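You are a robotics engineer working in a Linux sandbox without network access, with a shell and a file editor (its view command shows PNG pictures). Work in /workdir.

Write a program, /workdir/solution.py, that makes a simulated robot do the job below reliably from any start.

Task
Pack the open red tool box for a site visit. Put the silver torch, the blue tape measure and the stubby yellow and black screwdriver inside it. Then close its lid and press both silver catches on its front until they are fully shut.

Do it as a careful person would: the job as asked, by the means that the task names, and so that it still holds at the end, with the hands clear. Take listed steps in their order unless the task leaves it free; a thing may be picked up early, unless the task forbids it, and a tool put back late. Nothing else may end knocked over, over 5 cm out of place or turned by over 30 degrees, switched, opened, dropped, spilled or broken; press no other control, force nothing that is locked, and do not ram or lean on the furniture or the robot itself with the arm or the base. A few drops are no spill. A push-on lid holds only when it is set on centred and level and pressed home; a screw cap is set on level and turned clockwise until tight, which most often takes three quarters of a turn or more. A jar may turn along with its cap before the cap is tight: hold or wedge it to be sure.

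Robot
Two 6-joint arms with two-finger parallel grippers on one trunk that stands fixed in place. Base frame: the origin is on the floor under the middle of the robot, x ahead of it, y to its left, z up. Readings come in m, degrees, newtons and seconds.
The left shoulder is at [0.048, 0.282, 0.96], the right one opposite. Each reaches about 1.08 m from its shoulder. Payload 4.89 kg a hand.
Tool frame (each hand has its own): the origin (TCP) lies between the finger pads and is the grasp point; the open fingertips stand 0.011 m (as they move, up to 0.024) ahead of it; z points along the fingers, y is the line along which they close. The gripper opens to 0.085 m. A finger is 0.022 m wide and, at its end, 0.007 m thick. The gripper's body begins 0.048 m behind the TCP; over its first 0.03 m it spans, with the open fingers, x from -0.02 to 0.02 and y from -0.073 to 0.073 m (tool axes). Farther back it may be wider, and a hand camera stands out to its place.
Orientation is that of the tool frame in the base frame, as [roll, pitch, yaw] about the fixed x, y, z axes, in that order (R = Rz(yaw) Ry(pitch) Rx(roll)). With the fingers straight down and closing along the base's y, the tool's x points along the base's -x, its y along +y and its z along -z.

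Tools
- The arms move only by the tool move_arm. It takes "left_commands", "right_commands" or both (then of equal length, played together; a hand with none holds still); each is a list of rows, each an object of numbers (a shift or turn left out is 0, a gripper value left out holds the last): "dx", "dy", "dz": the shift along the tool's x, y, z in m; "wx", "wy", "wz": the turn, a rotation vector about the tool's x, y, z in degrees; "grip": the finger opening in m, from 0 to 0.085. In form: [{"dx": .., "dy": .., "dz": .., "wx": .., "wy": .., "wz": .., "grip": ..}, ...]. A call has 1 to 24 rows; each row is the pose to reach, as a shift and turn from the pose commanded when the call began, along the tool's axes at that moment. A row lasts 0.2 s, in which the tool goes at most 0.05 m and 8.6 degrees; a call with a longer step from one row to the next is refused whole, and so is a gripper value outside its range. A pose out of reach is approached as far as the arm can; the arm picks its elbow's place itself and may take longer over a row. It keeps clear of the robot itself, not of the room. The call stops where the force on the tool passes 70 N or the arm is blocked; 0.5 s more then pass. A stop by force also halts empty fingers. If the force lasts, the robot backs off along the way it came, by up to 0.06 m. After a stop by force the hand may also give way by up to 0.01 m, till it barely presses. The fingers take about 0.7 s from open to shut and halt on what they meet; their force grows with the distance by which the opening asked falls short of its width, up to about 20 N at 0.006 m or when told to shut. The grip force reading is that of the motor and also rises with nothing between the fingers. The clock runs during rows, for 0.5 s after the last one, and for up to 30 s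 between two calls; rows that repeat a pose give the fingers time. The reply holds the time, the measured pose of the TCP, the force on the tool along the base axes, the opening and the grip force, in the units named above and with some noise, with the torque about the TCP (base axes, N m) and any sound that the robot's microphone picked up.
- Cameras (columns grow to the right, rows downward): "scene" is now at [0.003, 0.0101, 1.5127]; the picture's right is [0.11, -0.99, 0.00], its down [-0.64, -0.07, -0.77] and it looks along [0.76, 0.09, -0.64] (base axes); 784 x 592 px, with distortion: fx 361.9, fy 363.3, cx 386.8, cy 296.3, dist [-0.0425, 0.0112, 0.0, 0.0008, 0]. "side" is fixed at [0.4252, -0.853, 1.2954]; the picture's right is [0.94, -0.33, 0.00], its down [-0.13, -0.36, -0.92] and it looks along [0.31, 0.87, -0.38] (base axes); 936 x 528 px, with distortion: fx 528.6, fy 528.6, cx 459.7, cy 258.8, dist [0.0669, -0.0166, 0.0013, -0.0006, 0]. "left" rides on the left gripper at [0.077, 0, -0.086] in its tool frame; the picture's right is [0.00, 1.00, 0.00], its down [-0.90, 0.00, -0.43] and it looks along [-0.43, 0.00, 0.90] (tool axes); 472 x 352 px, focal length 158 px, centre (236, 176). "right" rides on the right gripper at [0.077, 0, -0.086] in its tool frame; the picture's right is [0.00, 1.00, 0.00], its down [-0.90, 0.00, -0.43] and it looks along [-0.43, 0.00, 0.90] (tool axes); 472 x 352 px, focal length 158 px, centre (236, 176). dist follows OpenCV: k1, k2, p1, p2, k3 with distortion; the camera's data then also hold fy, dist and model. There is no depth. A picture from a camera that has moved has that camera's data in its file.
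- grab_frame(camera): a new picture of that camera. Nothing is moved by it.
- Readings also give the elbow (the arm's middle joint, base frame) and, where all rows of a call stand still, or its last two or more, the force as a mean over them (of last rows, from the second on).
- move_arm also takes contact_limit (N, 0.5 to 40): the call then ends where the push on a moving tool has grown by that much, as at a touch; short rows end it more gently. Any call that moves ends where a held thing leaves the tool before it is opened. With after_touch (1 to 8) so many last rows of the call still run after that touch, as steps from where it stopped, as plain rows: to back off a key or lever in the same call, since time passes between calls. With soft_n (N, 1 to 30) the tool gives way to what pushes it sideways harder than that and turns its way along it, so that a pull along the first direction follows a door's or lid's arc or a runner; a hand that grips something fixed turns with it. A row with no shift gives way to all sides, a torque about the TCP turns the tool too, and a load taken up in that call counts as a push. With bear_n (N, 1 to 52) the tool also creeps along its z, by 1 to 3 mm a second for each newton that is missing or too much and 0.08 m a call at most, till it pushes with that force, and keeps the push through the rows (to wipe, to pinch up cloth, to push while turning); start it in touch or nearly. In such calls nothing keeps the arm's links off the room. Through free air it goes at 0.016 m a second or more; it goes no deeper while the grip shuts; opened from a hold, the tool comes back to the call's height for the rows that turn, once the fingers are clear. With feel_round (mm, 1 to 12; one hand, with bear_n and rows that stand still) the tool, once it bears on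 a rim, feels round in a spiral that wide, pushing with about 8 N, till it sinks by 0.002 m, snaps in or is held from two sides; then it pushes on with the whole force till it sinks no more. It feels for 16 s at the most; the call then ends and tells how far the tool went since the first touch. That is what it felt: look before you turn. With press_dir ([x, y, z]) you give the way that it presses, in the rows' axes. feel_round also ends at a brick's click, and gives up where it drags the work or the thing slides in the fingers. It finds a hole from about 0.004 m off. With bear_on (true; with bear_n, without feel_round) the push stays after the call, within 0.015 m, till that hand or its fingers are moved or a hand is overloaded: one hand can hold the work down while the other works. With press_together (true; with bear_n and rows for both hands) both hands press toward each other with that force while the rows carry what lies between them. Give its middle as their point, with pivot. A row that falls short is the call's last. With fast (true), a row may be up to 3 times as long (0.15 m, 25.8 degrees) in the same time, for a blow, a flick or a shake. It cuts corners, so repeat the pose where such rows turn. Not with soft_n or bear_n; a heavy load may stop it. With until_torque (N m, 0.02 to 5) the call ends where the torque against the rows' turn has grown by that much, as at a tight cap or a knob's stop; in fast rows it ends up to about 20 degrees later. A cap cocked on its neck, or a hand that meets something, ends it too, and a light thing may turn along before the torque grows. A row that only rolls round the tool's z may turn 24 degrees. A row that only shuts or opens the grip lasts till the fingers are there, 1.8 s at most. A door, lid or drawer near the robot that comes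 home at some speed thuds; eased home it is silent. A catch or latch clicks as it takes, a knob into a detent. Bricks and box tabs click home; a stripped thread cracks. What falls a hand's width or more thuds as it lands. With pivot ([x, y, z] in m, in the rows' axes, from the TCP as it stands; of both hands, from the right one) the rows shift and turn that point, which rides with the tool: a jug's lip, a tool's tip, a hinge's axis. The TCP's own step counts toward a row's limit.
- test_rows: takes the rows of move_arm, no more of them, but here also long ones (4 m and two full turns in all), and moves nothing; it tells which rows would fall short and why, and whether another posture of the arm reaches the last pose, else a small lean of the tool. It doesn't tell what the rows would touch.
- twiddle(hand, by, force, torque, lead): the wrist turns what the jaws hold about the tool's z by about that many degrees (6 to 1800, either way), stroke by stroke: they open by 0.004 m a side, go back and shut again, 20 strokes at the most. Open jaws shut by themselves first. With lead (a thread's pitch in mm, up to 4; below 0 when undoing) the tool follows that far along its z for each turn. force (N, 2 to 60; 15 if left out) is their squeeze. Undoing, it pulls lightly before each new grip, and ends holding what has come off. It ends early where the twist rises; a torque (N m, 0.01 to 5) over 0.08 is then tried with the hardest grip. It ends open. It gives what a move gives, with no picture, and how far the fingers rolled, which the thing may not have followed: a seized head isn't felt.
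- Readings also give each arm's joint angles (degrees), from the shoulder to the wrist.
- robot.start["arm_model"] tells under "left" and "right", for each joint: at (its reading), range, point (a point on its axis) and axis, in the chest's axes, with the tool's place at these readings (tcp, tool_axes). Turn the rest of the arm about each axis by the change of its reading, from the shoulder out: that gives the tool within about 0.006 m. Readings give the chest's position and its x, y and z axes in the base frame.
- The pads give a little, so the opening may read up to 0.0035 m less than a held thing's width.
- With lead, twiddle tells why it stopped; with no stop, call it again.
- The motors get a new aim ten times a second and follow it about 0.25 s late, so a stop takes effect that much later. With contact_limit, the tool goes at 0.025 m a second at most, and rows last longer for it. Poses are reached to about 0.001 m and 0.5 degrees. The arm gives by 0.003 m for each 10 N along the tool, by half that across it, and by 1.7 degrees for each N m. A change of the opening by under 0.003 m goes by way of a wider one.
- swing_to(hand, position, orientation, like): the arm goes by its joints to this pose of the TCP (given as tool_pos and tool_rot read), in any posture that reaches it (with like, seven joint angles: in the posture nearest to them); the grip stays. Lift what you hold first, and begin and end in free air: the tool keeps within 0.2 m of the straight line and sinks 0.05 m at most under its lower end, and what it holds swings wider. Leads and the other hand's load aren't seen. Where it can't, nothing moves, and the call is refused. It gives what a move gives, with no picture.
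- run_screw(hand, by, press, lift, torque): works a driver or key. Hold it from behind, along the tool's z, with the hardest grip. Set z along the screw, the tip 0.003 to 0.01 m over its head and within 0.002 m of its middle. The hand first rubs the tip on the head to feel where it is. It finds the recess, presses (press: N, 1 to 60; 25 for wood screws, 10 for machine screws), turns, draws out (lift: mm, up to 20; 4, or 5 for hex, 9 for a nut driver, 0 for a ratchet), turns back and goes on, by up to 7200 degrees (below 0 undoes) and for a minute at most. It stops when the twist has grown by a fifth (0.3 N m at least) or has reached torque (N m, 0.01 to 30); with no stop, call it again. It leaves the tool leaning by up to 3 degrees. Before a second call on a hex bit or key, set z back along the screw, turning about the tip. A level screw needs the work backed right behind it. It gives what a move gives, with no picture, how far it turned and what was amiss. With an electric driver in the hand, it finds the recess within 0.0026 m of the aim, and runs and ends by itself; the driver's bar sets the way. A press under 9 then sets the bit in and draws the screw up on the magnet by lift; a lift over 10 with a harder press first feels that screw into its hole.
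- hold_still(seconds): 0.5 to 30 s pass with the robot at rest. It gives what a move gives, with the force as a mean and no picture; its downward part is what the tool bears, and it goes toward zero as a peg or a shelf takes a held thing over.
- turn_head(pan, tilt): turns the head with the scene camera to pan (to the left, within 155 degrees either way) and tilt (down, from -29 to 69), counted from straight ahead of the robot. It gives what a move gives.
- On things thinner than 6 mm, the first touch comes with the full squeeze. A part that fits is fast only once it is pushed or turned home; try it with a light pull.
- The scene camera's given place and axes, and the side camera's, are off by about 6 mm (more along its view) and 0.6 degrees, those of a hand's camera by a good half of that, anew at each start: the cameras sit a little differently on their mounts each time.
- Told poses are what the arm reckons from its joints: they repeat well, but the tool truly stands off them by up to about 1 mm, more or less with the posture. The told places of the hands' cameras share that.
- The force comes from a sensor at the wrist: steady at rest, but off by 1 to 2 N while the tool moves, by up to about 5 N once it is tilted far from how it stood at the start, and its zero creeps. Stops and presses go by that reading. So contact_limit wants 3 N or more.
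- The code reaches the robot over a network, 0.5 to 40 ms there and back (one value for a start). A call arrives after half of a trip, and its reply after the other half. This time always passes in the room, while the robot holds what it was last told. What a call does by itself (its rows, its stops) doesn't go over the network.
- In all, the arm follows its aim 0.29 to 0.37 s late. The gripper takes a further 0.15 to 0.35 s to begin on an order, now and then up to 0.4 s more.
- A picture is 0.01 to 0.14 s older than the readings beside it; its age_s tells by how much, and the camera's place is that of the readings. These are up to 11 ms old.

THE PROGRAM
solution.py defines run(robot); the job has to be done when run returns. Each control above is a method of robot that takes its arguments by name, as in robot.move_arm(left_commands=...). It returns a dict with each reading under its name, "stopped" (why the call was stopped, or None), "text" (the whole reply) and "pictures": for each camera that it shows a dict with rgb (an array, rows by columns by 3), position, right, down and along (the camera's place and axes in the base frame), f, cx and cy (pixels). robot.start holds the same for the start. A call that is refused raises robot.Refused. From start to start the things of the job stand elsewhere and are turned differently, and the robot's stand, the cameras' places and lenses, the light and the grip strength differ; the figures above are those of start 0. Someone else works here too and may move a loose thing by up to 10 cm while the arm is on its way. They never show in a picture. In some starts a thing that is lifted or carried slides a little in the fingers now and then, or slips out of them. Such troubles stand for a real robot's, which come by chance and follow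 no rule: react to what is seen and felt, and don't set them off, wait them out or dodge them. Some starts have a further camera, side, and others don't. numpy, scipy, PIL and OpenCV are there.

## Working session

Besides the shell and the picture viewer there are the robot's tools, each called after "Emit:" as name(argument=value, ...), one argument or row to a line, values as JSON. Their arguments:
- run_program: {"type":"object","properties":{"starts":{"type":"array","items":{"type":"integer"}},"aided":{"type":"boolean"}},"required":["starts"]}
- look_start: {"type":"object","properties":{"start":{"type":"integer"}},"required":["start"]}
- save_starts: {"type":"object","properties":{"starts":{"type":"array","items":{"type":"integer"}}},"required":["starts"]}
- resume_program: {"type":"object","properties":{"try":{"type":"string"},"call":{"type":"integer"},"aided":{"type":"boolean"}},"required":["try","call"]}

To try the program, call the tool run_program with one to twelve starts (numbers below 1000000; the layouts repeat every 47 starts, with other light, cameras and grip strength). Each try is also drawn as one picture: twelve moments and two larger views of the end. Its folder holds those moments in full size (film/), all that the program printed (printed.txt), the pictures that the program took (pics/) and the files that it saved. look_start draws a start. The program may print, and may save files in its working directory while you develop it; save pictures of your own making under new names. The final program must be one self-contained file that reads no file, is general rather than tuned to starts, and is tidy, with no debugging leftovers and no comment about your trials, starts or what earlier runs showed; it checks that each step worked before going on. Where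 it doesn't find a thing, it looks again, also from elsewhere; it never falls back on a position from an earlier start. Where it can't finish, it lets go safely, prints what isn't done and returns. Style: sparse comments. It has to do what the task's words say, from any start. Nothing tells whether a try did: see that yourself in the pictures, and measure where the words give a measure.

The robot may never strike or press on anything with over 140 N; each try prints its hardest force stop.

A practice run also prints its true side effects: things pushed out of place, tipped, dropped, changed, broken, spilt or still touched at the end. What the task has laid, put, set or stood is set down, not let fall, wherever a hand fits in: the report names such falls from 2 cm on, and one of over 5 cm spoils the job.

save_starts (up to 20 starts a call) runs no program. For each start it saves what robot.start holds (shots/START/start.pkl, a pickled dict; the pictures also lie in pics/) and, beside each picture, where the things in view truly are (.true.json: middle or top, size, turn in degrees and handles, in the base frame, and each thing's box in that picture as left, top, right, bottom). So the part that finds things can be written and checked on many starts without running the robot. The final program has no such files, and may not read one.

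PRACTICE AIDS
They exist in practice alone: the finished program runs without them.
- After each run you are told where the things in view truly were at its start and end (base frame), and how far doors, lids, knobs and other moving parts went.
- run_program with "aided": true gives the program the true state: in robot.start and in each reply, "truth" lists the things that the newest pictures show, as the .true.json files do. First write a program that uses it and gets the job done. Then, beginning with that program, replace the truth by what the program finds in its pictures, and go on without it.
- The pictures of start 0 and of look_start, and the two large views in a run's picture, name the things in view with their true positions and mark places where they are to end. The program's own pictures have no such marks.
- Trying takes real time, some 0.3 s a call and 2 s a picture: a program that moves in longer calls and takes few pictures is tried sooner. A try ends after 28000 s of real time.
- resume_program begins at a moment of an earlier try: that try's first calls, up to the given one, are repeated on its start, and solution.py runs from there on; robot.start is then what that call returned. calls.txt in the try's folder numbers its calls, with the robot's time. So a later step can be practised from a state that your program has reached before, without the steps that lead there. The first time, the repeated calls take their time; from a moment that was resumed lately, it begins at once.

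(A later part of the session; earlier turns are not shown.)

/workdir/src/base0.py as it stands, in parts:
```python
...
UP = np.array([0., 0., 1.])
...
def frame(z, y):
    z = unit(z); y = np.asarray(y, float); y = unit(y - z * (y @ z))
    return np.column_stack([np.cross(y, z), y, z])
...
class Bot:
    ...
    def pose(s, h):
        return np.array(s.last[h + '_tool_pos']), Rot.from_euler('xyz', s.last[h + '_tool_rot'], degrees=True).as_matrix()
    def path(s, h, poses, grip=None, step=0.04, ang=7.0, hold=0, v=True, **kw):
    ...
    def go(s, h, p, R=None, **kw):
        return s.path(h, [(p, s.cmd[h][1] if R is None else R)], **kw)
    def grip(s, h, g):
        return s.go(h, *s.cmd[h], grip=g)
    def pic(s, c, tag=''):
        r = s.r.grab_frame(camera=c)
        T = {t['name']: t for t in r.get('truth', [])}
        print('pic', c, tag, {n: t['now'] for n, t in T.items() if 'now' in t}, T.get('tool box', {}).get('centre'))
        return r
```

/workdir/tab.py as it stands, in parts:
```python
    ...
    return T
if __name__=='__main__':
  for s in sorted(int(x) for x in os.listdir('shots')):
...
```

```bash
cd /workdir && ls runs/003_start0 runs/003_start0/pics | head -80 | tr '\n' ' '; cut -c1-260 runs/003_start0/printed.txt | head -120; head -5 runs/003_start0/calls.txt | cut -c1-300
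```

```text
runs/003_start0: calls.txt film film.png pics printed.txt solution.py  runs/003_start0/pics: 000_left.json 000_left.png 000_right.json 000_right.png 000_scene.json 000_scene.png 000_side.json 000_side.png 002_right.json 002_right.png 004_right.json 004_right.png 007_right.json 007_right.png 009_right.json 009_right.png 013_right.json 013_right.png 016_right.json 016_right.png 017_side.json 017_side.png 020_right.json 020_right.png 021_side.json 021_side.png 023_right.json 023_right.png 024_side.json 024_side.png 027_right.json 027_right.png 028_side.json 028_side.png 032_right.json 032_right.png 035_right.json 035_right.png 036_side.json 036_side.png 039_right.json 039_right.png 041_right.json 041_right.png right t 2.1 p [ 0.5504 -0.2998  1.0498] err [ 0.4  0.2 -0.2] [-0.1 -0.   0.1] F [-0.3, 0.1, 0.1] gap 0.0852 0.0 None []
dict_keys(['stopped', 'text', 'clock', 'left_tool_pos', 'left_tool_rot', 'left_ft_force', 'left_moment', 'left_finger_gap', 'left_grasp_force', 'left_joint angles', 'left_elbow', 'right_tool_pos', 'right_tool_rot', 'right_ft_force', 'right_moment', 'right_fing
clock: 2.1
left_tool_pos: [0.5034, 0.2478, 1.2161]
left_tool_rot: [-180.0, 0.0, -180.0]
left_ft_force: [0.7, 0.0, -0.1]
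left_moment: [0.01, 0.09, -0.02]
left_finger_gap: 0.0852
left_grasp_force: 0.0
left_joint angles: [4.9, -3.9, 0.0, 83.0, 79.1, 90.0, 4.9]
left_elbow: [0.0309, 0.415, 1.3839]
right_tool_pos: [0.5504, -0.2998, 1.0498]
right_tool_rot: [179.9, 0.0, 179.9]
right_ft_force: [-0.3, 0.1, 0.1]
right_moment: [-0.03, -0.05, 0.01]
right_finger_gap: 0.0852
right_grasp_force: 0.0
right_joint angles: [-1.7, 0.8, 0.0, 102.9, 103.7, 89.9, -1.6]
right_elbow: [0.066, -0.413, 1.3851]
right joints allow a turn about the tool's z of: [170.0, -170.0]
chest position: [0.0002, 0.0001, 0.9601]
chest axes: [[1.0, 0.0, -0.0001], [0.0, 1.0, 0.0], [0.0001, 0.0, 1.0]]
head pan, tilt: [6.5, 39.9]
pic right  {'tool box lid': 105.0, 'left tool box catch': 70.0, 'right tool box catch': 70.0} [0.803, 0.0, 0.777]
dict_keys(['stopped', 'text', 'taken', 'truth', 'pictures']) taken
right t 3.9 p [ 0.6999 -0.2991  0.9197] err [-0.1  0.9 -0.3] [-0.   0.2  0.1] F [0.1, -0.3, -0.7] gap 0.0852 0.1 None []
pic right  {'tool box lid': 105.0, 'left tool box catch': 70.0, 'right tool box catch': 70.0, 'vice handle': -0.7} [0.803, 0.0, 0.777]
right t 6.0 p [ 0.7906 -0.3298  0.8403] err [0.6 0.2 0.3] [-0.2  0.  -0.1] F [0.0, 0.2, -0.4] gap 0.0852 0.0 None []
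pic right  {'tool box lid': 105.0, 'left tool box catch': 70.0, 'right tool box catch': 70.0, 'vice handle': -0.7} [0.803, 0.0, 0.777]
right t 7.5 p [ 0.6527 -0.2787  0.8497] err [-0.3  0.3 -0.3] [-0.1  0.   0. ] F [0.0, 0.6, -0.2] gap 0.0852 0.1 None []
pic right  {'tool box lid': 105.0, 'left tool box catch': 70.0, 'right tool box catch': 70.0, 'vice handle': -0.7} [0.803, 0.0, 0.777]
right t 9.6 p [ 0.6001 -0.2996  0.9498] err [ 0.1  0.4 -0.2] [-0.2 -0.3 -0. ] F [-0.1, -0.4, -0.2] gap 0.0852 0.0 None []
right t 12.8 p [ 0.6522 -0.1648  0.8876] err [-0.4  0.2 -0. ] [-0.11  0.08 -0.11] F [-1.3, -0.8, 0.6] gap 0.0852 0.1 None []
pic right  {'tool box lid': 105.0, 'left tool box catch': 70.0, 'right tool box catch': 70.0, 'vice handle': -0.7} [0.803, 0.0, 0.777]
right t 16.2 p [ 0.6001 -0.1193  0.9501] err [0.1 0.7 0.1] [ 0.1 -0.1 -0.1] F [-0.2, -0.5, -0.9] gap 0.0852 0.3 None []
right t 17.4 p [ 0.6603 -0.1193  0.8701] err [0.3 0.7 0.1] [ 0.1 -0.  -0.1] F [-0.6, -0.3, -0.2] gap 0.0852 0.1 None []
pic right  {'tool box lid': 105.0, 'left tool box catch': 70.0, 'right tool box catch': 70.0, 'vice handle': -0.7} [0.803, 0.0, 0.777]
pic side  {'tool box lid': 105.0, 'left tool box catch': 70.0, 'right tool box catch': 70.0, 'vice handle': -0.7} [0.803, 0.0, 0.777]
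right t 20.8 p [ 0.6601 -0.1192  0.87  ] err [0.1 0.8 0. ] [-0.  -0.1 -0. ] F [-0.4, -0.4, -0.3] gap 0.02 0.0 None []
pic right  {'tool box lid': 105.0, 'left tool box catch': 70.0, 'right tool box catch': 70.0, 'vice handle': -0.7} [0.803, 0.0, 0.777]
pic side  {'tool box lid': 105.0, 'left tool box catch': 70.0, 'right tool box catch': 70.0, 'vice handle': -0.7} [0.803, 0.0, 0.777]
right t 24.1 p [ 0.6601 -0.1193  0.8701] err [0.1 0.7 0.1] [ 0.1 -0.1 -0.1] F [-0.3, -0.6, -0.3] gap 0.0 16.1 None []
pic right  {'tool box lid': 105.0, 'left tool box catch': 70.0, 'right tool box catch': 70.0, 'vice handle': -0.7} [0.803, 0.0, 0.777]
pic side  {'tool box lid': 105.0, 'left tool box catch': 70.0, 'right tool box catch': 70.0, 'vice handle': -0.7} [0.803, 0.0, 0.777]
right t 27.4 p [ 0.6602 -0.1193  0.87  ] err [0.2 0.7 0. ] [ 0.2 -0.2 -0.2] F [-0.5, -0.1, -0.4] gap 0.0 15.4 None []
pic right  {'tool box lid': 105.0, 'left tool box catch': 70.0, 'right tool box catch': 70.0, 'vice handle': -0.7} [0.803, 0.0, 0.777]
pic side  {'tool box lid': 105.0, 'left tool box catch': 70.0, 'right tool box catch': 70.0, 'vice handle': -0.7} [0.803, 0.0, 0.777]
right t 30.8 p [ 0.6003 -0.1197  0.9004] err [0.3 0.3 0.4] [-0.1 -0.1 -0.2] F [0.0, -0.3, -0.2] gap 0.0852 0.0 None []
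right t 32.8 p [ 0.61   -0.1194  0.8599] err [ 0.   0.6 -0.1] [ 0.  0. -0.] F [-3.5, -2.5, -0.3] gap 0.0852 0.0 None []
pic right  {'tool box lid': 105.0, 'left tool box catch': 70.0, 'right tool box catch': 70.0, 'vice handle': -0.7} [0.803, 0.0, 0.777]
right t 35.1 p [ 0.6996 -0.0495  1.1199] err [-0.4  0.5 -0.1] [ 0.03 -0.   -0.07] F [-3.2, -2.0, -1.4] gap 0.0852 0.2 None []
right t 37.0 p [9.2950e-01 6.0000e-04 1.0897e+00] err [-0.5  0.6 -0.3] [0.05 0.2  0.13] F [-4.1, -2.5, -1.0] gap 0.0852 0.1 None []
pic right  {'tool box lid': 105.0, 'left tool box catch': 70.0, 'right tool box catch': 70.0, 'vice handle': -0.7, 'sliding vice jaw': 0.0} [0.803, 0.0, 0.777]
pic side  {'tool box lid': 105.0, 'left tool box catch': 70.0, 'right tool box catch': 70.0, 'vice handle': -0.7, 'sliding vice jaw': 0.0} [0.803, 0.0, 0.777]
clock: 37.0
left_tool_pos: [0.5034, 0.2479, 1.2161]
left_tool_rot: [-180.0, 0.0, -180.0]
left_ft_force: [-0.4, 0.3, 0.3]
left_moment: [-0.03, -0.1, -0.02]
left_finger_gap: 0.0852
left_grasp_force: 0.1
left_joint angles: [4.9, -3.9, 0.0, 83.0, 79.1, 90.1, 4.9]
left_elbow: [0.0309, 0.415, 1.3839]
right_tool_pos: [0.9295, 0.0006, 1.0897]
right_tool_rot: [179.9, 49.8, 179.8]
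right_ft_force: [-4.1, -2.5, -1.0]
right_moment: [0.2, -0.44, 0.26]
right_finger_gap: 0.0852
right_grasp_force: 0.1
right_joint angles: [22.0, 52.2, 0.0, 44.8, 144.7, 106.7, 14.8]
right_elbow: [0.3689, -0.2879, 1.22]
right joints allow a turn about the tool's z of: [160.0, -190.0]
chest position: [0.0002, 0.0001, 0.9601]
chest axes: [[1.0, 0.0001, -0.0001], [-0.0001, 1.0, 0.0], [0.0001, 0.0, 1.0]]
head pan, tilt: [6.5, 39.9]
right t 38.4 p [ 0.9298 -0.1196  1.0898] err [-0.2  0.4 -0.2] [-0.15 -0.1   0.13] F [-3.7, -2.3, -1.3] gap 0.0852 0.0 None []
pic right  {'tool box lid': 105.0, 'left tool box catch': 70.0, 'right tool box catch': 70.0, 'vice handle': -0.7, 'sliding vice jaw': 0.0} [0.803, 0.0, 0.777]
right t 40.6 p [ 0.9599 -0.1993  1.1003] err [-0.1  0.7  0.3] [-0.05 -0.1   0.13] F [-3.5, -1.2, -0.5] gap 0.0852 0.0 None []
pic right  {'tool box lid': 105.0, 'left tool box catch': 70.0, 'right tool box catch': 70.0, 'vice handle': -0.7, 'sliding vice jaw': 0.0} [0.803, 0.0, 0.777]
{'stopped': None, 'text': 'right hand would fall short: row 2 (row 2: joint 3 at its end (1 is at the shoulder); short by 0.106 m and 0.0 degrees; no clear posture reaches the last pose from here)', 'right hand would fall short': 'row 2 (row 2: joint 3 at its 
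1 2.1 s move_arm
2 2.1 s grab_frame
3 3.9 s move_arm
4 3.9 s grab_frame
5 6.0 s move_arm
```

```bash
cd /workdir && cat > mont.py <<'E'
import cv2,sys,numpy as np,os
def mont(files,out,cols=3,scale=1.0,crop=None):
    ims=[]
    for f in files:
        im=cv2.imread(f) if isinstance(f,str) else f
        if crop: im=im[crop[1]:crop[3],crop[0]:crop[2]]
        im=cv2.resize(im,None,fx=scale,fy=scale,interpolation=cv2.INTER_CUBIC if scale>1 else cv2.INTER_AREA)
        if isinstance(f,str): cv2.putText(im,os.path.basename(f)[:-4],(5,16),0,0.5,(0,255,0),1)
        ims.append(im)
    h=max(i.shape[0] for i in ims); w=max(i.shape[1] for i in ims)
    ims=[cv2.copyMakeBorder(i,0,h-i.shape[0],0,w-i.shape[1],0) for i in ims]
    while len(ims)%cols: ims.append(ims[0]*0)
    cv2.imwrite(out,np.vstack([np.hstack(ims[i:i+cols]) for i in range(0,len(ims),cols)]),[1,92])
if __name__=='__main__':
    mont(sys.argv[3:],'v/a.jpg',int(sys.argv[1]),float(sys.argv[2]))
E
cd runs/003_start0/pics; F=$(for n in 004 007 009 013 016 020 023 027 032 035 039 041; do echo $PWD/${n}_right.png; done); cd /workdir; python3 mont.py 3 1.2 $F; python3 -c "
from mont import *
mont([f'runs/003_start0/pics/{n}_side.png' for n in ('017','021','024','028')],'v/b.jpg',4,2.0,(340,60,560,400))"
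```

```text
(no output)
```

View /workdir/v/a.jpg

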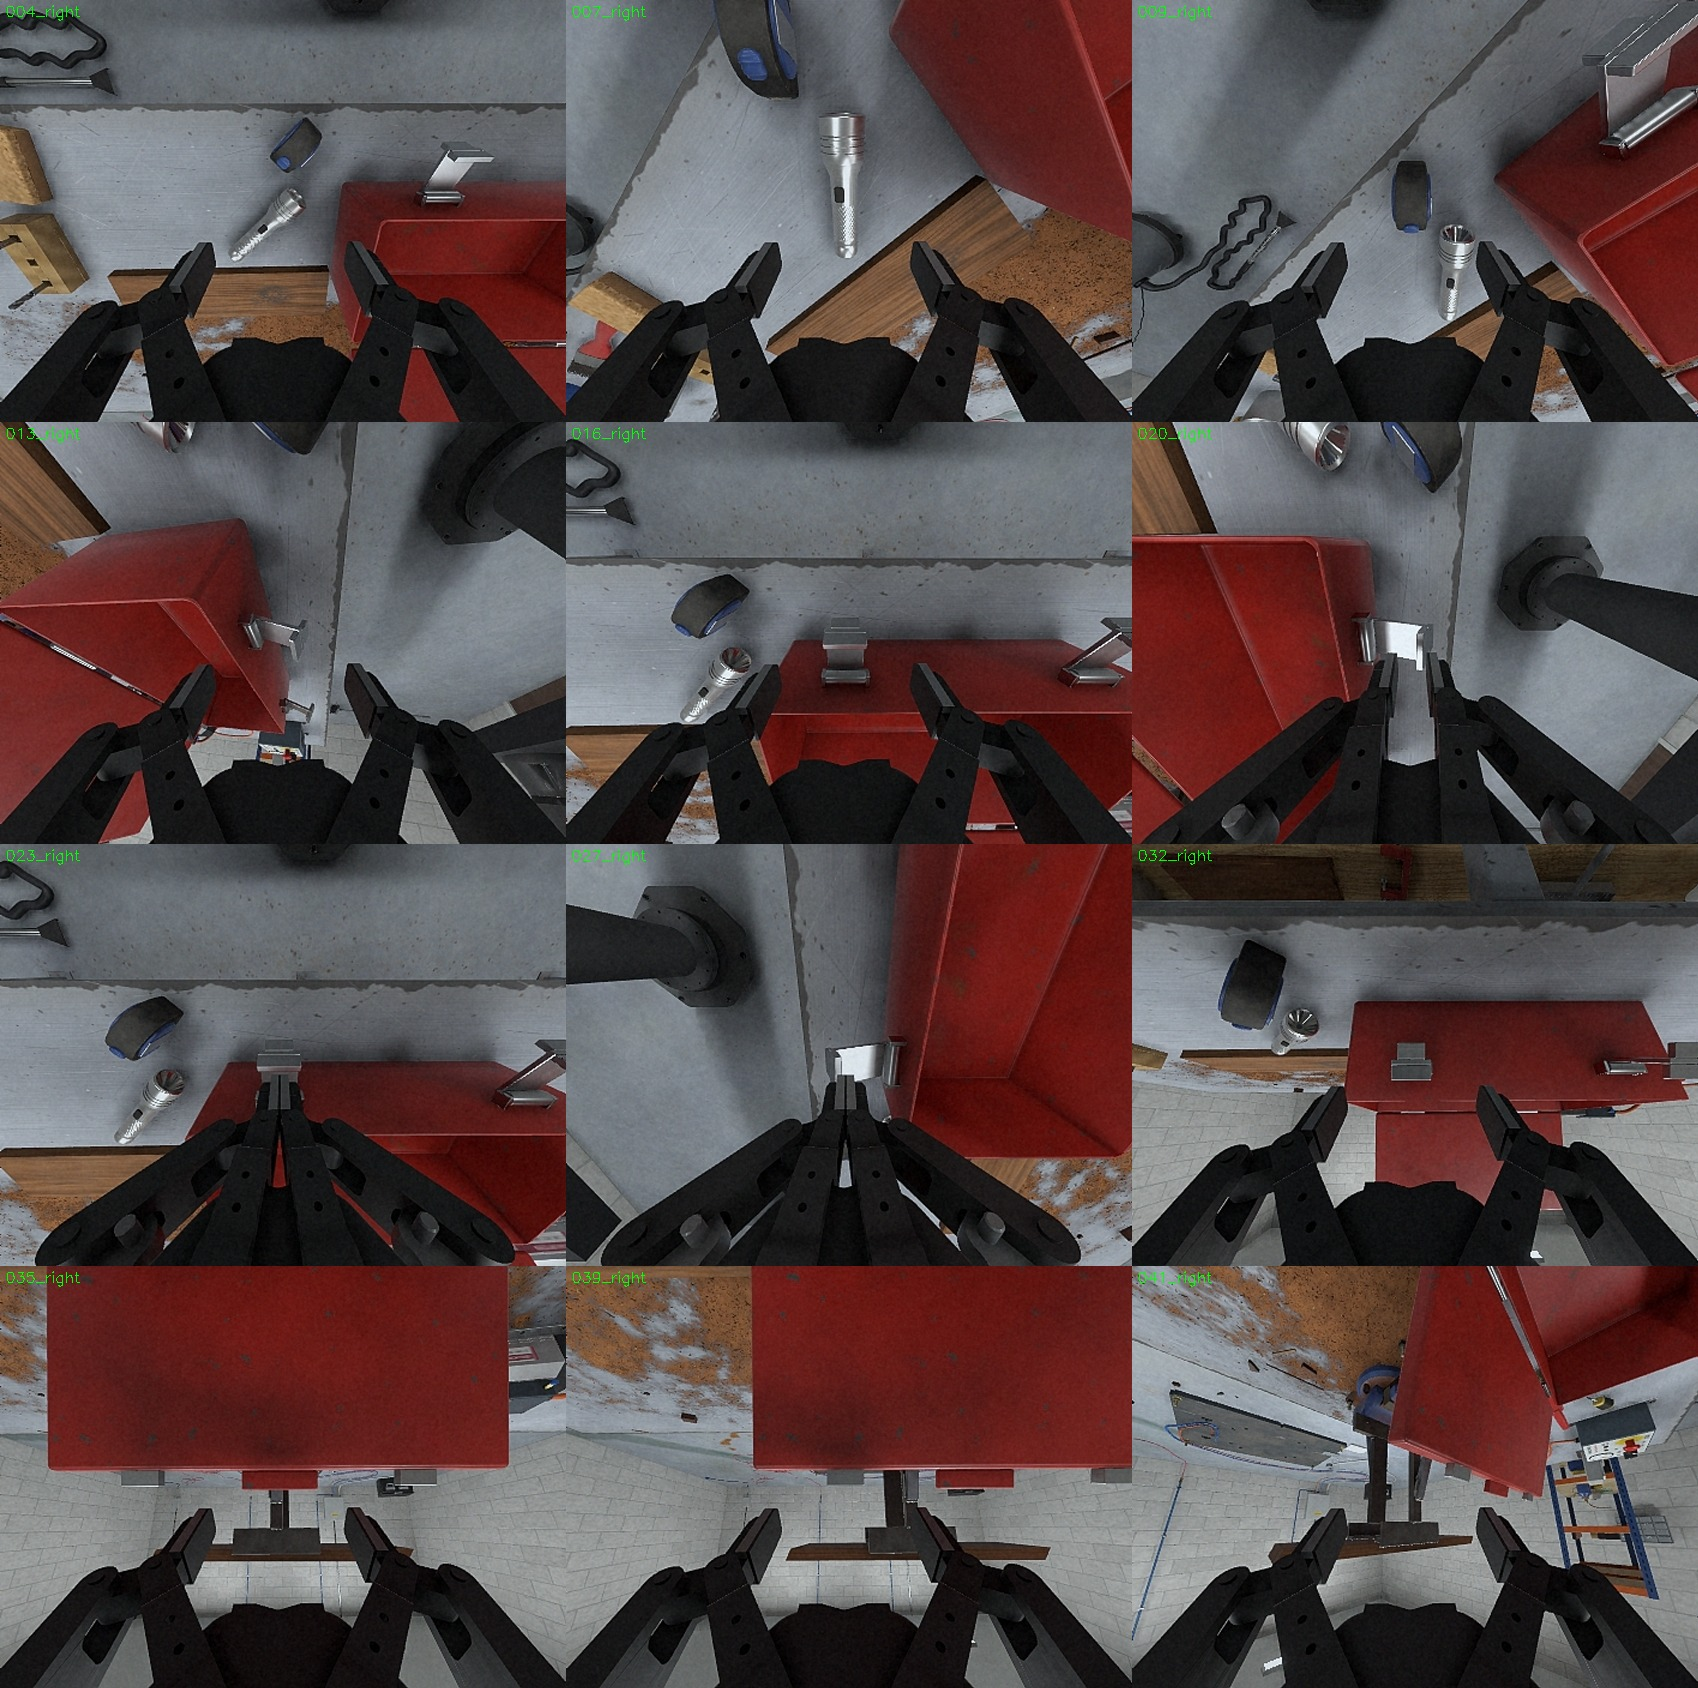

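View /workdir/v/b.jpg

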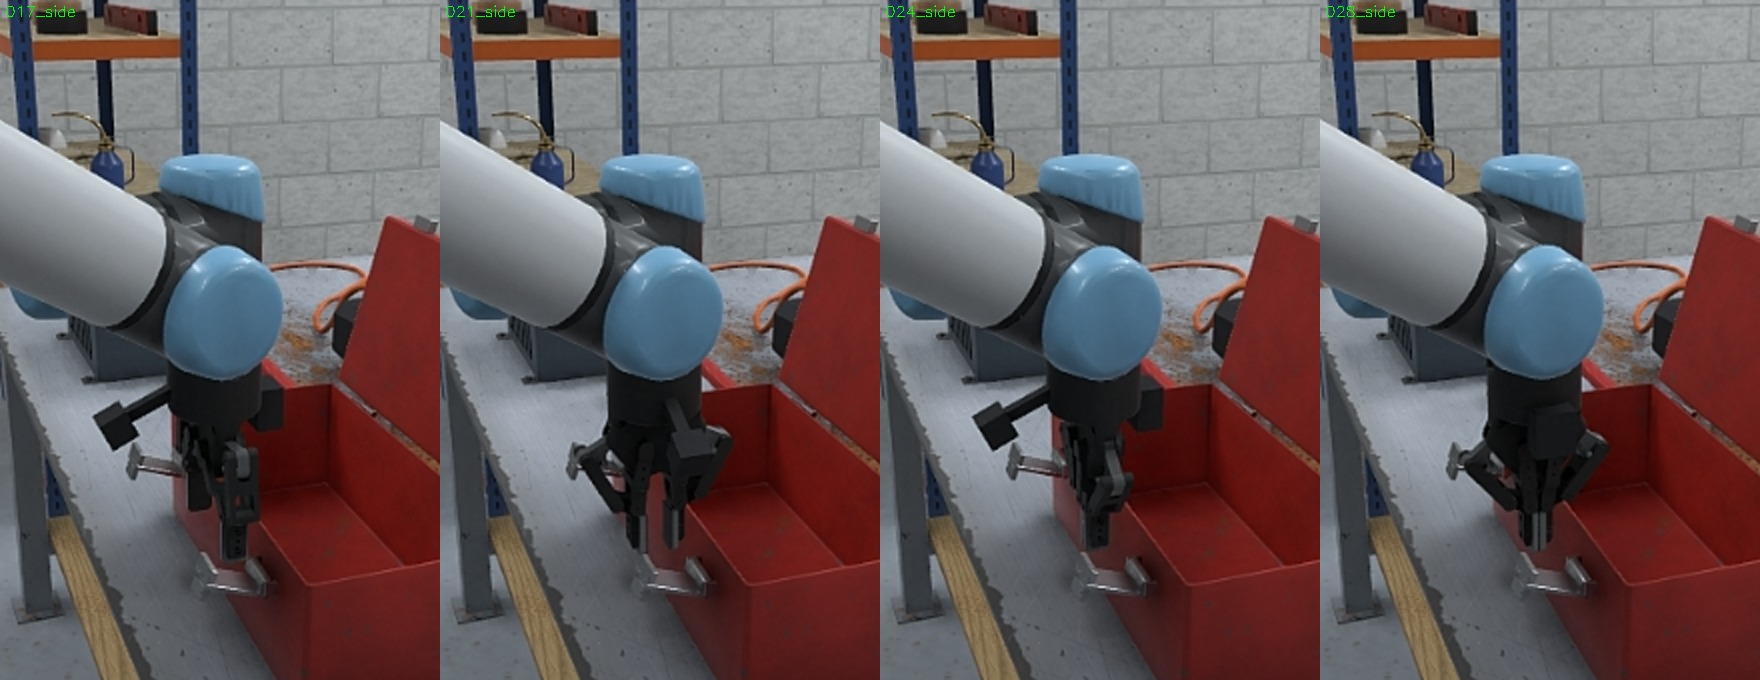

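```bash
cd /workdir && cat > dev.py <<'E'
import json,cv2,numpy as np,math,itertools
from scipy.spatial.transform import Rotation as Rot
from mont import mont
def load(f):
    c=json.load(open(f.replace('.png','.json')))
    c={k:(np.array(v) if isinstance(v,list) else v) for k,v in c.items()}
    c['rgb']=cv2.imread(f)[:,:,::-1].copy(); return c
def proj(c,P):
    d=np.asarray(P)-c['position']; z=d@c['along']; x=d@c['right']/z; y=d@c['down']/z
    if 'dist' in c:
        k1,k2,p1,p2,k3=c['dist']; r=x*x+y*y; g=1+r*(k1+r*(k2+r*k3))
        x,y=x*g+2*p1*x*y+p2*(r+2*x*x),y*g+p1*(r+2*y*y)+2*p2*x*y
    return np.stack([c['cx']+c['f']*x,c['cy']+c.get('fy',c['f'])*y],-1)
def turn(axis,deg): return Rot.from_rotvec(np.array(axis,float)*math.radians(deg)).as_matrix()
def cub(lo,hi): return np.array(list(itertools.product(*zip(lo,hi))),float)
E=[(i,j) for i in range(8) for j in range(i) if bin(i^j).count('1')==1]
def zoom(c,centre,half,cubs,size=500,col=(0,255,0)):
    u,v=proj(c,centre); h=half*c['f']/((centre-c['position'])@c['along']); s=size/2/h
    M=np.array([[s,0,size/2-u*s],[0,s,size/2-v*s]])
    o=cv2.warpAffine(c['rgb'][:,:,::-1],M,(size,size),flags=cv2.INTER_CUBIC)
    for C in cubs:
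        for i,j in E:
            L=np.linspace(C[i],C[j],20); L=L[(L-c['position'])@c['along']>0.02]
            if len(L)>1: cv2.polylines(o,[(proj(c,L)@M[:,:2].T+M[:,2]).round().astype(np.int32)],False,col,1)
    return o
E
cat > g1.py <<'E'
from dev import *
def model(lid=105,cat=70):
    H=np.array([-0.103,0,0.135]); L=turn([0,1,0],-lid)
    cs=[cub([-.1,-.2,0],[.1,.2,.135])]
    for C in [cub([-.1,-.2,.136],[.1,.2,.158]),cub([.1,-.035,.148],[.12,.035,.155]),cub([-.007,-.065,.158],[.007,.065,.2])]+[cub([.1,y-.016,.14],[.11,y+.016,.146]) for y in (-.12,.12)]:
        cs.append((C-H)@L.T+H)
    for y in (-.12,.12):
        P=np.array([.109,y,.1]); K=turn([0,1,0],cat)
        for C in [cub([.004,-.017,0],[.007,.017,.054]),cub([-.007,-.017,.050],[.007,.017,.054]),cub([.007,-.014,.048],[.024,.014,.052])]:
            cs.append(C@K.T+P)
    return cs
if __name__=='__main__':
    B=turn([0,0,1],180); O=np.array([.81,0,.71])
    cs=[C@B.T+O for C in model()]
    d='runs/003_start0/pics/'
    a=[];b=[]
    for n in ('009_right','013_right','004_right','017_side'):
        c=load(d+n+'.png'); a.append(zoom(c,np.array([.675,-.12 if 'right' in n else .12,.815]),.06 if n[2]!='9' else 0.09,cs,450)); b.append(zoom(c,np.array([.675,-.12 if 'right' in n else .12,.815]),.06 if n[2]!='9' else .09,[],450))
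    e=[zoom(load(d+'035_right.png'),np.array([.98,-0.06,1.04]),.1,cs,450),zoom(load(d+'041_right.png'),np.array([.98,-0.12,1.04]),.1,cs,450),zoom(load(d+'017_side.png'),np.array([.95,-0.12,.95]),.15,cs,450)]
    B=turn([0,0,1],174.4-90); O=np.array([.706,-.001,.71])-B@[.007,0,0]
    e.append(zoom(load('shots/1/pics/000_side.png'),O+B@[-.15,0,.25],.18,[C@B.T+O for C in model()],450))
    mont(b+a+e,'v/a.jpg',4)
E
python3 g1.py
```

```text
(no output)
```

View /workdir/v/a.jpg

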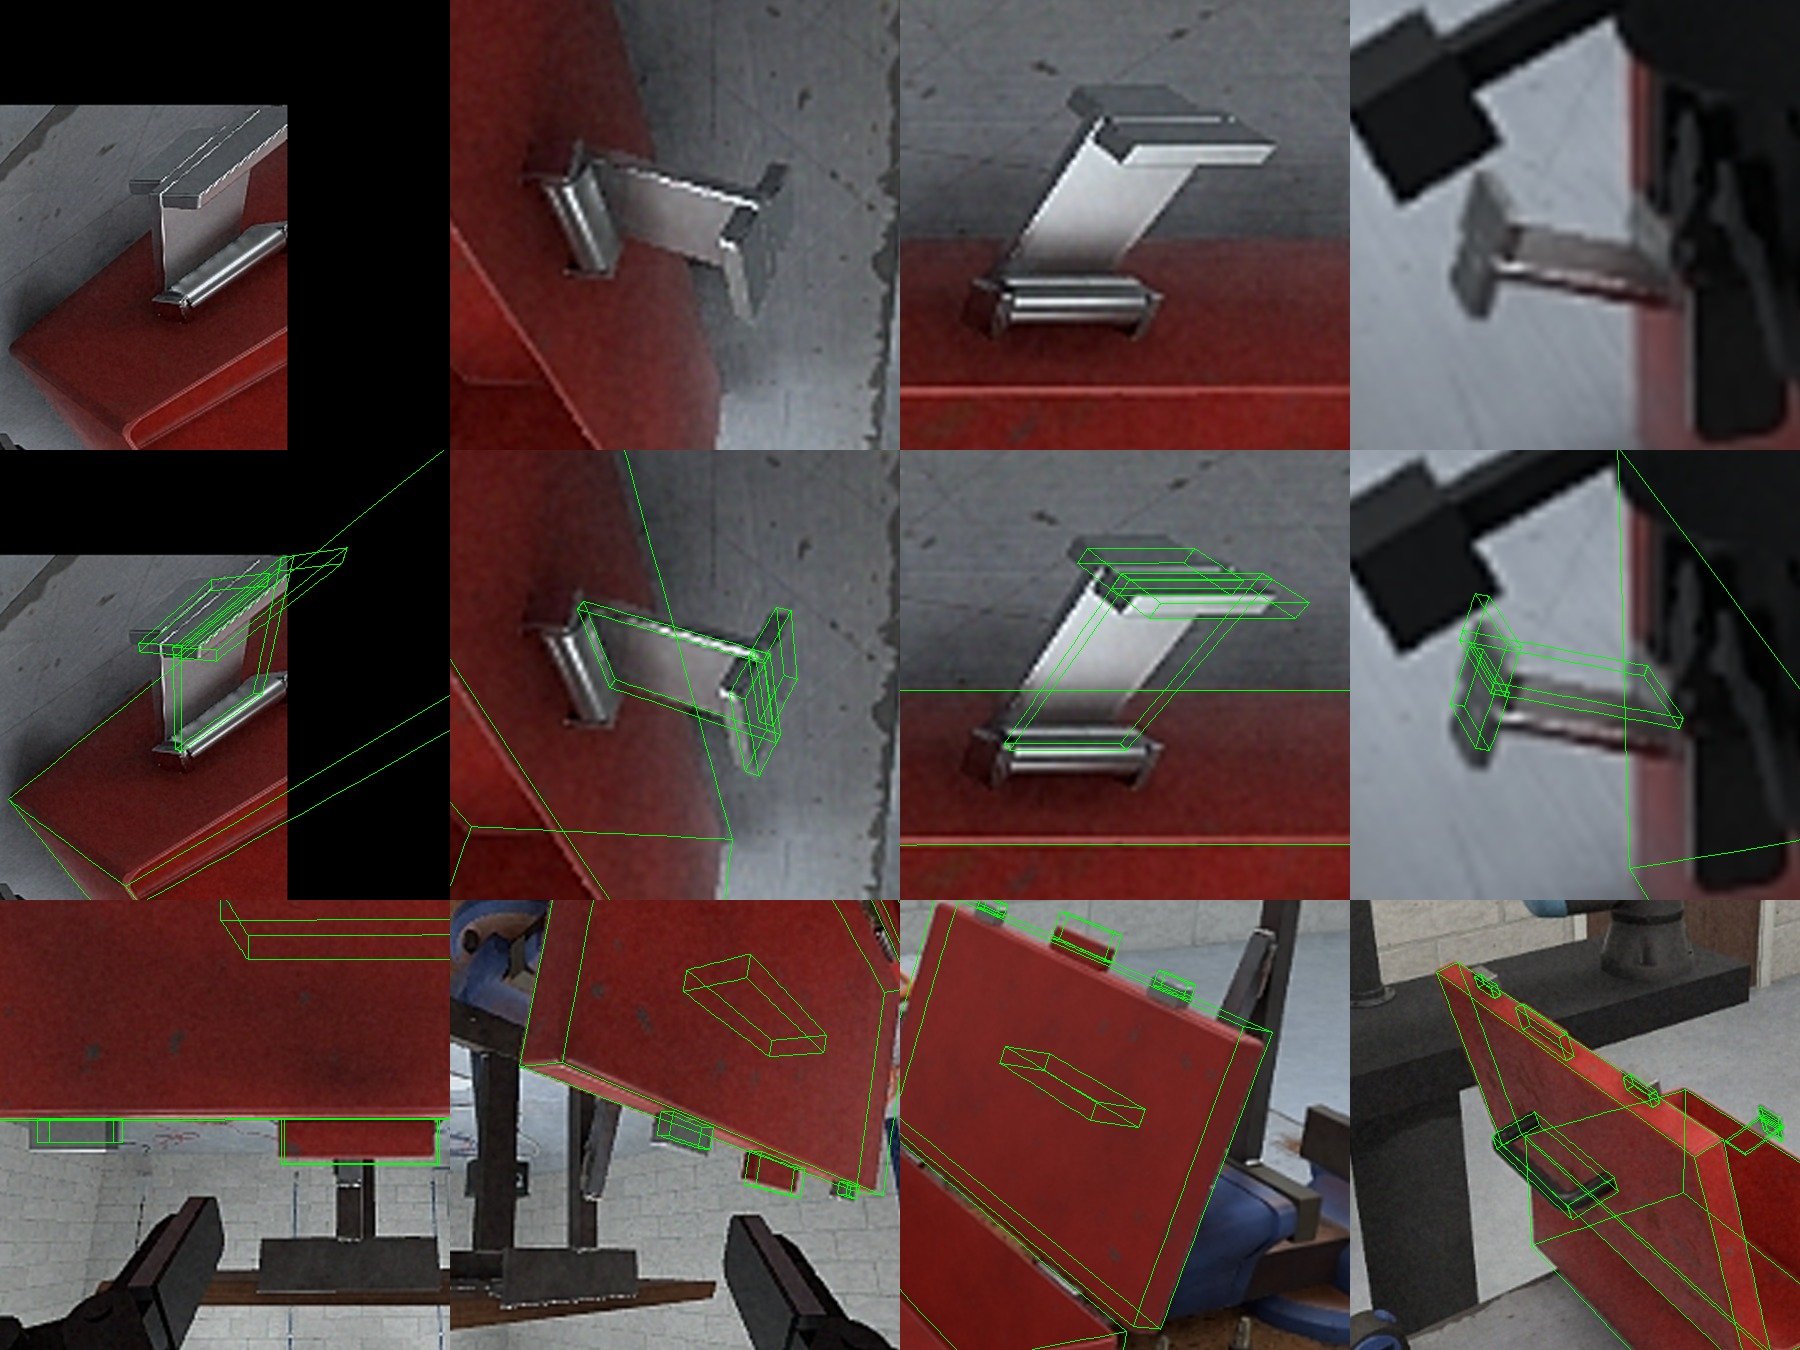

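```bash
cd /workdir && cat > src/e2.py <<'E'
def st(b,h,tag=''):
    T = {t['name']: t for t in b.last.get('truth', [])}
    extra={k:v for k,v in b.last.items() if not k.startswith(('left','right','chest','head','truth','pictures','text','clock'))}
    print(tag, [T[n]['now'] for n in ('tool box lid','left tool box catch','right tool box catch') if n in T], T.get('tool box', {}).get('centre'),T.get('tool box', {}).get('yaw'),'err',np.round((b.pose(h)[0]-b.cmd[h][0])*1e3,1),'F',b.last[h+'_ft_force'],'gap',b.last[h+'_finger_gap'],b.last[h+'_grasp_force'],extra)
def run(robot):
    b = Bot(robot); h='right'
    import functools
    b.path=functools.partial(b.path,v=False)
    D = frame([0,0,-1],[0,1,0])
    B=turn(UP,180); O=np.array([.81,0,.71]); H=np.array([-.103,0,.135])
    R=turn([0,1,0],-55)@D
    def tcp(a):
        L=B@turn([0,1,0],-a); rad=L[:,0]
        c=O+B@H+L@(np.array([.1,0,.151])-H)
        # centre of the finger's last 22 mm
        d=0.011*(abs(rad@R[:,0])+abs(rad@R[:,2]))+0.002
        return c+rad*d-R[:,2]*(0.016-0.011)
    p=tcp(105)
    b.go(h,p-R[:,2]*0.08+UP*0.02,R); b.go(h,p,R,step=0.01); b.pic(h); b.pic('side'); st(b,h,'at')
    b.grip(h,0.066); b.go(h,p,R,hold=3); st(b,h,'grip'); b.pic(h); b.pic('side')
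    a0=105
    for a in (100,90,80,70,60,45,30,20,10):
        b.path(h,[(tcp(x),R) for x in np.linspace(a0,a,5)[1:]],hold=3); st(b,h,a); a0=a
        if a in (60,10): b.pic(h); b.pic('side')
    b.grip(h,0.085); st(b,h,'open'); b.go(h,*b.cmd[h],hold=4); st(b,h,'open')
    b.go(h,b.cmd[h][0]-R[:,2]*0.08); b.pic('side'); st(b,h)
    # catch: side pinch, tool down
    P=np.array([.109,.12,.1])
    def cp(a,pt): return O+B@(P+turn([0,1,0],a)@pt)
    pt=np.array([.012,0,.048])
    R=D
    b.go(h,cp(70,pt)+UP*0.08,R,grip=0.055); b.go(h,cp(70,pt)+UP*0.012,R,step=0.01,hold=3); st(b,h,'at catch')
    b.grip(h,0.031); b.go(h,*b.cmd[h],hold=3); st(b,h,'grip'); b.pic(h); b.pic('side')
    a0=70
    for a in (60,50,40,30):
        b.path(h,[(cp(x,pt)+UP*0.012,R) for x in np.linspace(a0,a,3)[1:]],hold=3); st(b,h,a); a0=a
    b.grip(h,0.055); b.go(h,*b.cmd[h],hold=5); st(b,h,'open'); b.pic(h); b.pic('side')
    b.grip(h,0.031)
    for a in (25,20,15,10,6,3,0):
        b.path(h,[(cp(x,pt)+UP*0.012,R) for x in np.linspace(a0,a,3)[1:]],hold=3); st(b,h,a); a0=a
    b.grip(h,0.055); b.go(h,*b.cmd[h],hold=5); st(b,h,'open'); b.pic(h); b.pic('side')
    b.go(h,O+B@[.17,.12,.16]); b.grip(h,0)
    for x in np.arange(.156,.132,-.002):
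        b.go(h,O+B@[x,.12,.16],hold=3); st(b,h,round(x,3))
    b.go(h,O+B@[.17,.12,.16]); st(b,h); b.pic(h); b.pic('side')
E
cat src/base0.py src/e2.py > solution.py
```

```text
(no output)
```

Emit:
run_program(
  starts=[0],
  aided=true,
)

```text
start 0: the program ran to its end; ended at 90 s after 68 calls; force stops 0; side effects: none; picture: runs/004_start0/film.png
truly, at the start (base frame, m): torch middle [0.788, -0.33, 0.732], turned 135.0 degrees; tool box middle [0.803, 0.0, 0.777], turned -90.0 degrees; tape measure middle [0.653, -0.279, 0.743], turned -44.0 degrees; stubby screwdriver middle [0.828, 0.489, 0.726], turned -60.0 degrees; tool box lid middle [0.954, 0.0, 0.942], turned to 105.0 degrees (shut 0.0, open 105.0); left tool box catch middle [0.667, 0.12, 0.812], turned to 70.0 degrees (shut 0.0, open 70.0); right tool box catch middle [0.667, -0.12, 0.812], turned to 70.0 degrees (shut 0.0, open 70.0)
truly, at the end (base frame, m): torch middle [0.788, -0.33, 0.732], turned 135.0 degrees; tool box middle [0.81, 0.001, 0.777], turned -89.0 degrees; tape measure middle [0.653, -0.279, 0.743], turned -44.0 degrees; stubby screwdriver middle [0.828, 0.489, 0.726], turned -60.0 degrees; tool box lid middle [0.816, 0.001, 0.859], turned to -0.0 degrees (shut 0.0, open 105.0); left tool box catch middle [0.671, 0.117, 0.812], turned to 70.0 degrees (shut 0.0, open 70.0); right tool box catch middle [0.702, -0.122, 0.843], turned to 0.0 degrees (shut 0.0, open 70.0); vice handle middle [1.003, -0.015, 0.772], turned to -0.7 degrees (shut 0.0, open -360.0)
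truly, parts that move: tool box lid turns from 0 (shut) to 105 (open) degrees: 105 at the start, -0 to 105 on the way, -0 at the end; left tool box catch turns from 0 (shut) to 70 (open) degrees: 70 at the start, 70 to 70 on the way, 70 at the end; right tool box catch turns from 0 (shut) to 70 (open) degrees: 70 at the start, 0 to 70 on the way, 0 at the end; vice handle turns from 0 (shut) to -360 (open) degrees: -0.7 at the start, -0.7 to -0.7 on the way, -0.7 at the end; sliding vice jaw slides from -78 (shut) to 32 (open) mm: 0 at the start, 0 to 0 on the way, 0 at the end; spindle collet turns from 0 (shut) to 360 (open) degrees: 0 at the start, 0 to 0 on the way, 0 at the end
0, -0.0] [0.806, 0.0, 0.777] -89.0 err [-2.1 -1.1 -2.2] F [-6.0, -2.2, -2.7] gap 0.034 8.0 {'stopped': None}
0 [-0.0, 70.0, -0.0] [0.808, 0.001, 0.777] -89.0 err [-1.9 -1.1 -2.7] F [-6.0, -3.6, -3.4] gap 0.034 8.0 {'stopped': None}
open [-0.0, 70.0, 0.0] [0.808, 0.001, 0.777] -89.0 err [-1.8 -1.1 -2.6] F [-0.3, -0.4, -0.2] gap 0.0548 0.1 {'stopped': None}
pic right  {'tool box lid': -0.0, 'left tool box catch': 70.0, 'right tool box catch': 0.0, 'vice handle': -0.7} [0.808, 0.001, 0.777]
pic side  {'tool box lid': -0.0, 'left tool box catch': 70.0, 'right tool box catch': 0.0, 'vice handle': -0.7} [0.808, 0.001, 0.777]
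0.156 [-0.0, 70.0, 0.0] [0.808, 0.001, 0.777] -89.0 err [-0.1  0.2  0. ] F [-0.4, -0.6, -0.1] gap 0.0 16.1 {'stopped': None}
0.154 [-0.0, 70.0, 0.0] [0.808, 0.001, 0.777] -89.0 err [-0.2 -0.4  0. ] F [-0.2, -0.3, -0.6] gap 0.0 16.1 {'stopped': None}
0.152 [-0.0, 70.0, 0.0] [0.808, 0.001, 0.777] -89.0 err [-0.3 -0.4 -0.2] F [-0.1, -0.2, 0.1] gap 0.0 16.6 {'stopped': None}
0.15 [-0.0, 70.0, 0.0] [0.808, 0.001, 0.777] -89.0 err [-0.2  0.2 -0.1] F [-0.6, -0.3, 0.0] gap 0.0 15.5 {'stopped': None}
0.148 [-0.0, 70.0, 0.0] [0.808, 0.001, 0.777] -89.0 err [-0.1  0.4 -0.1] F [-0.5, -0.3, -0.3] gap 0.0 16.0 {'stopped': None}
0.146 [-0.0, 70.0, 0.0] [0.808, 0.001, 0.777] -89.0 err [ 0.  -0.3 -0.1] F [-0.5, 0.1, -0.2] gap 0.0 15.7 {'stopped': None}
0.144 [-0.0, 70.0, 0.0] [0.808, 0.001, 0.777] -89.0 err [-0.1 -0.1 -0.2] F [0.2, -0.1, -0.9] gap 0.0 15.8 {'stopped': None}
0.142 [-0.0, 70.0, 0.0] [0.808, 0.001, 0.777] -89.0 err [-0.2 -0.  -0.2] F [-0.5, -0.4, -0.5] gap 0.0 16.2 {'stopped': None}
0.14 [-0.0, 70.0, 0.0] [0.808, 0.001, 0.777] -89.0 err [-0.2  0.1 -0.1] F [-0.5, 0.1, -0.3] gap 0.0 15.7 {'stopped': None}
0.138 [-0.0, 70.0, -0.0] [0.808, 0.001, 0.777] -89.0 err [-1.8 -0.   0. ] F [-6.0, 1.0, 0.8] gap 0.0 10.5 {'stopped': None}
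0.136 [-0.0, 70.0, -0.0] [0.809, 0.0, 0.777] -89.0 err [-2.2 -0.6  0.2] F [-7.1, -1.9, 2.7] gap 0.0 9.7 {'stopped': None}
0.134 [-0.0, 70.0, -0.0] [0.81, 0.001, 0.777] -89.0 err [-2.3 -0.2 -0.1] F [-7.0, -1.7, 2.3] gap 0.0 9.9 {'stopped': None}
 [-0.0, 70.0, 0.0] [0.81, 0.001, 0.777] -89.0 err [ 0.5 -0.1 -0.7] F [-0.1, -0.3, -0.4] gap 0.0 15.8 {'stopped': None}
pic right  {'tool box lid': -0.0, 'left tool box catch': 70.0, 'right tool box catch': 0.0, 'vice handle': -0.7} [0.81, 0.001, 0.777]
pic side  {'tool box lid': -0.0, 'left tool box catch': 70.0, 'right tool box catch': 0.0, 'vice handle': -0.7} [0.81, 0.001, 0.777]
```

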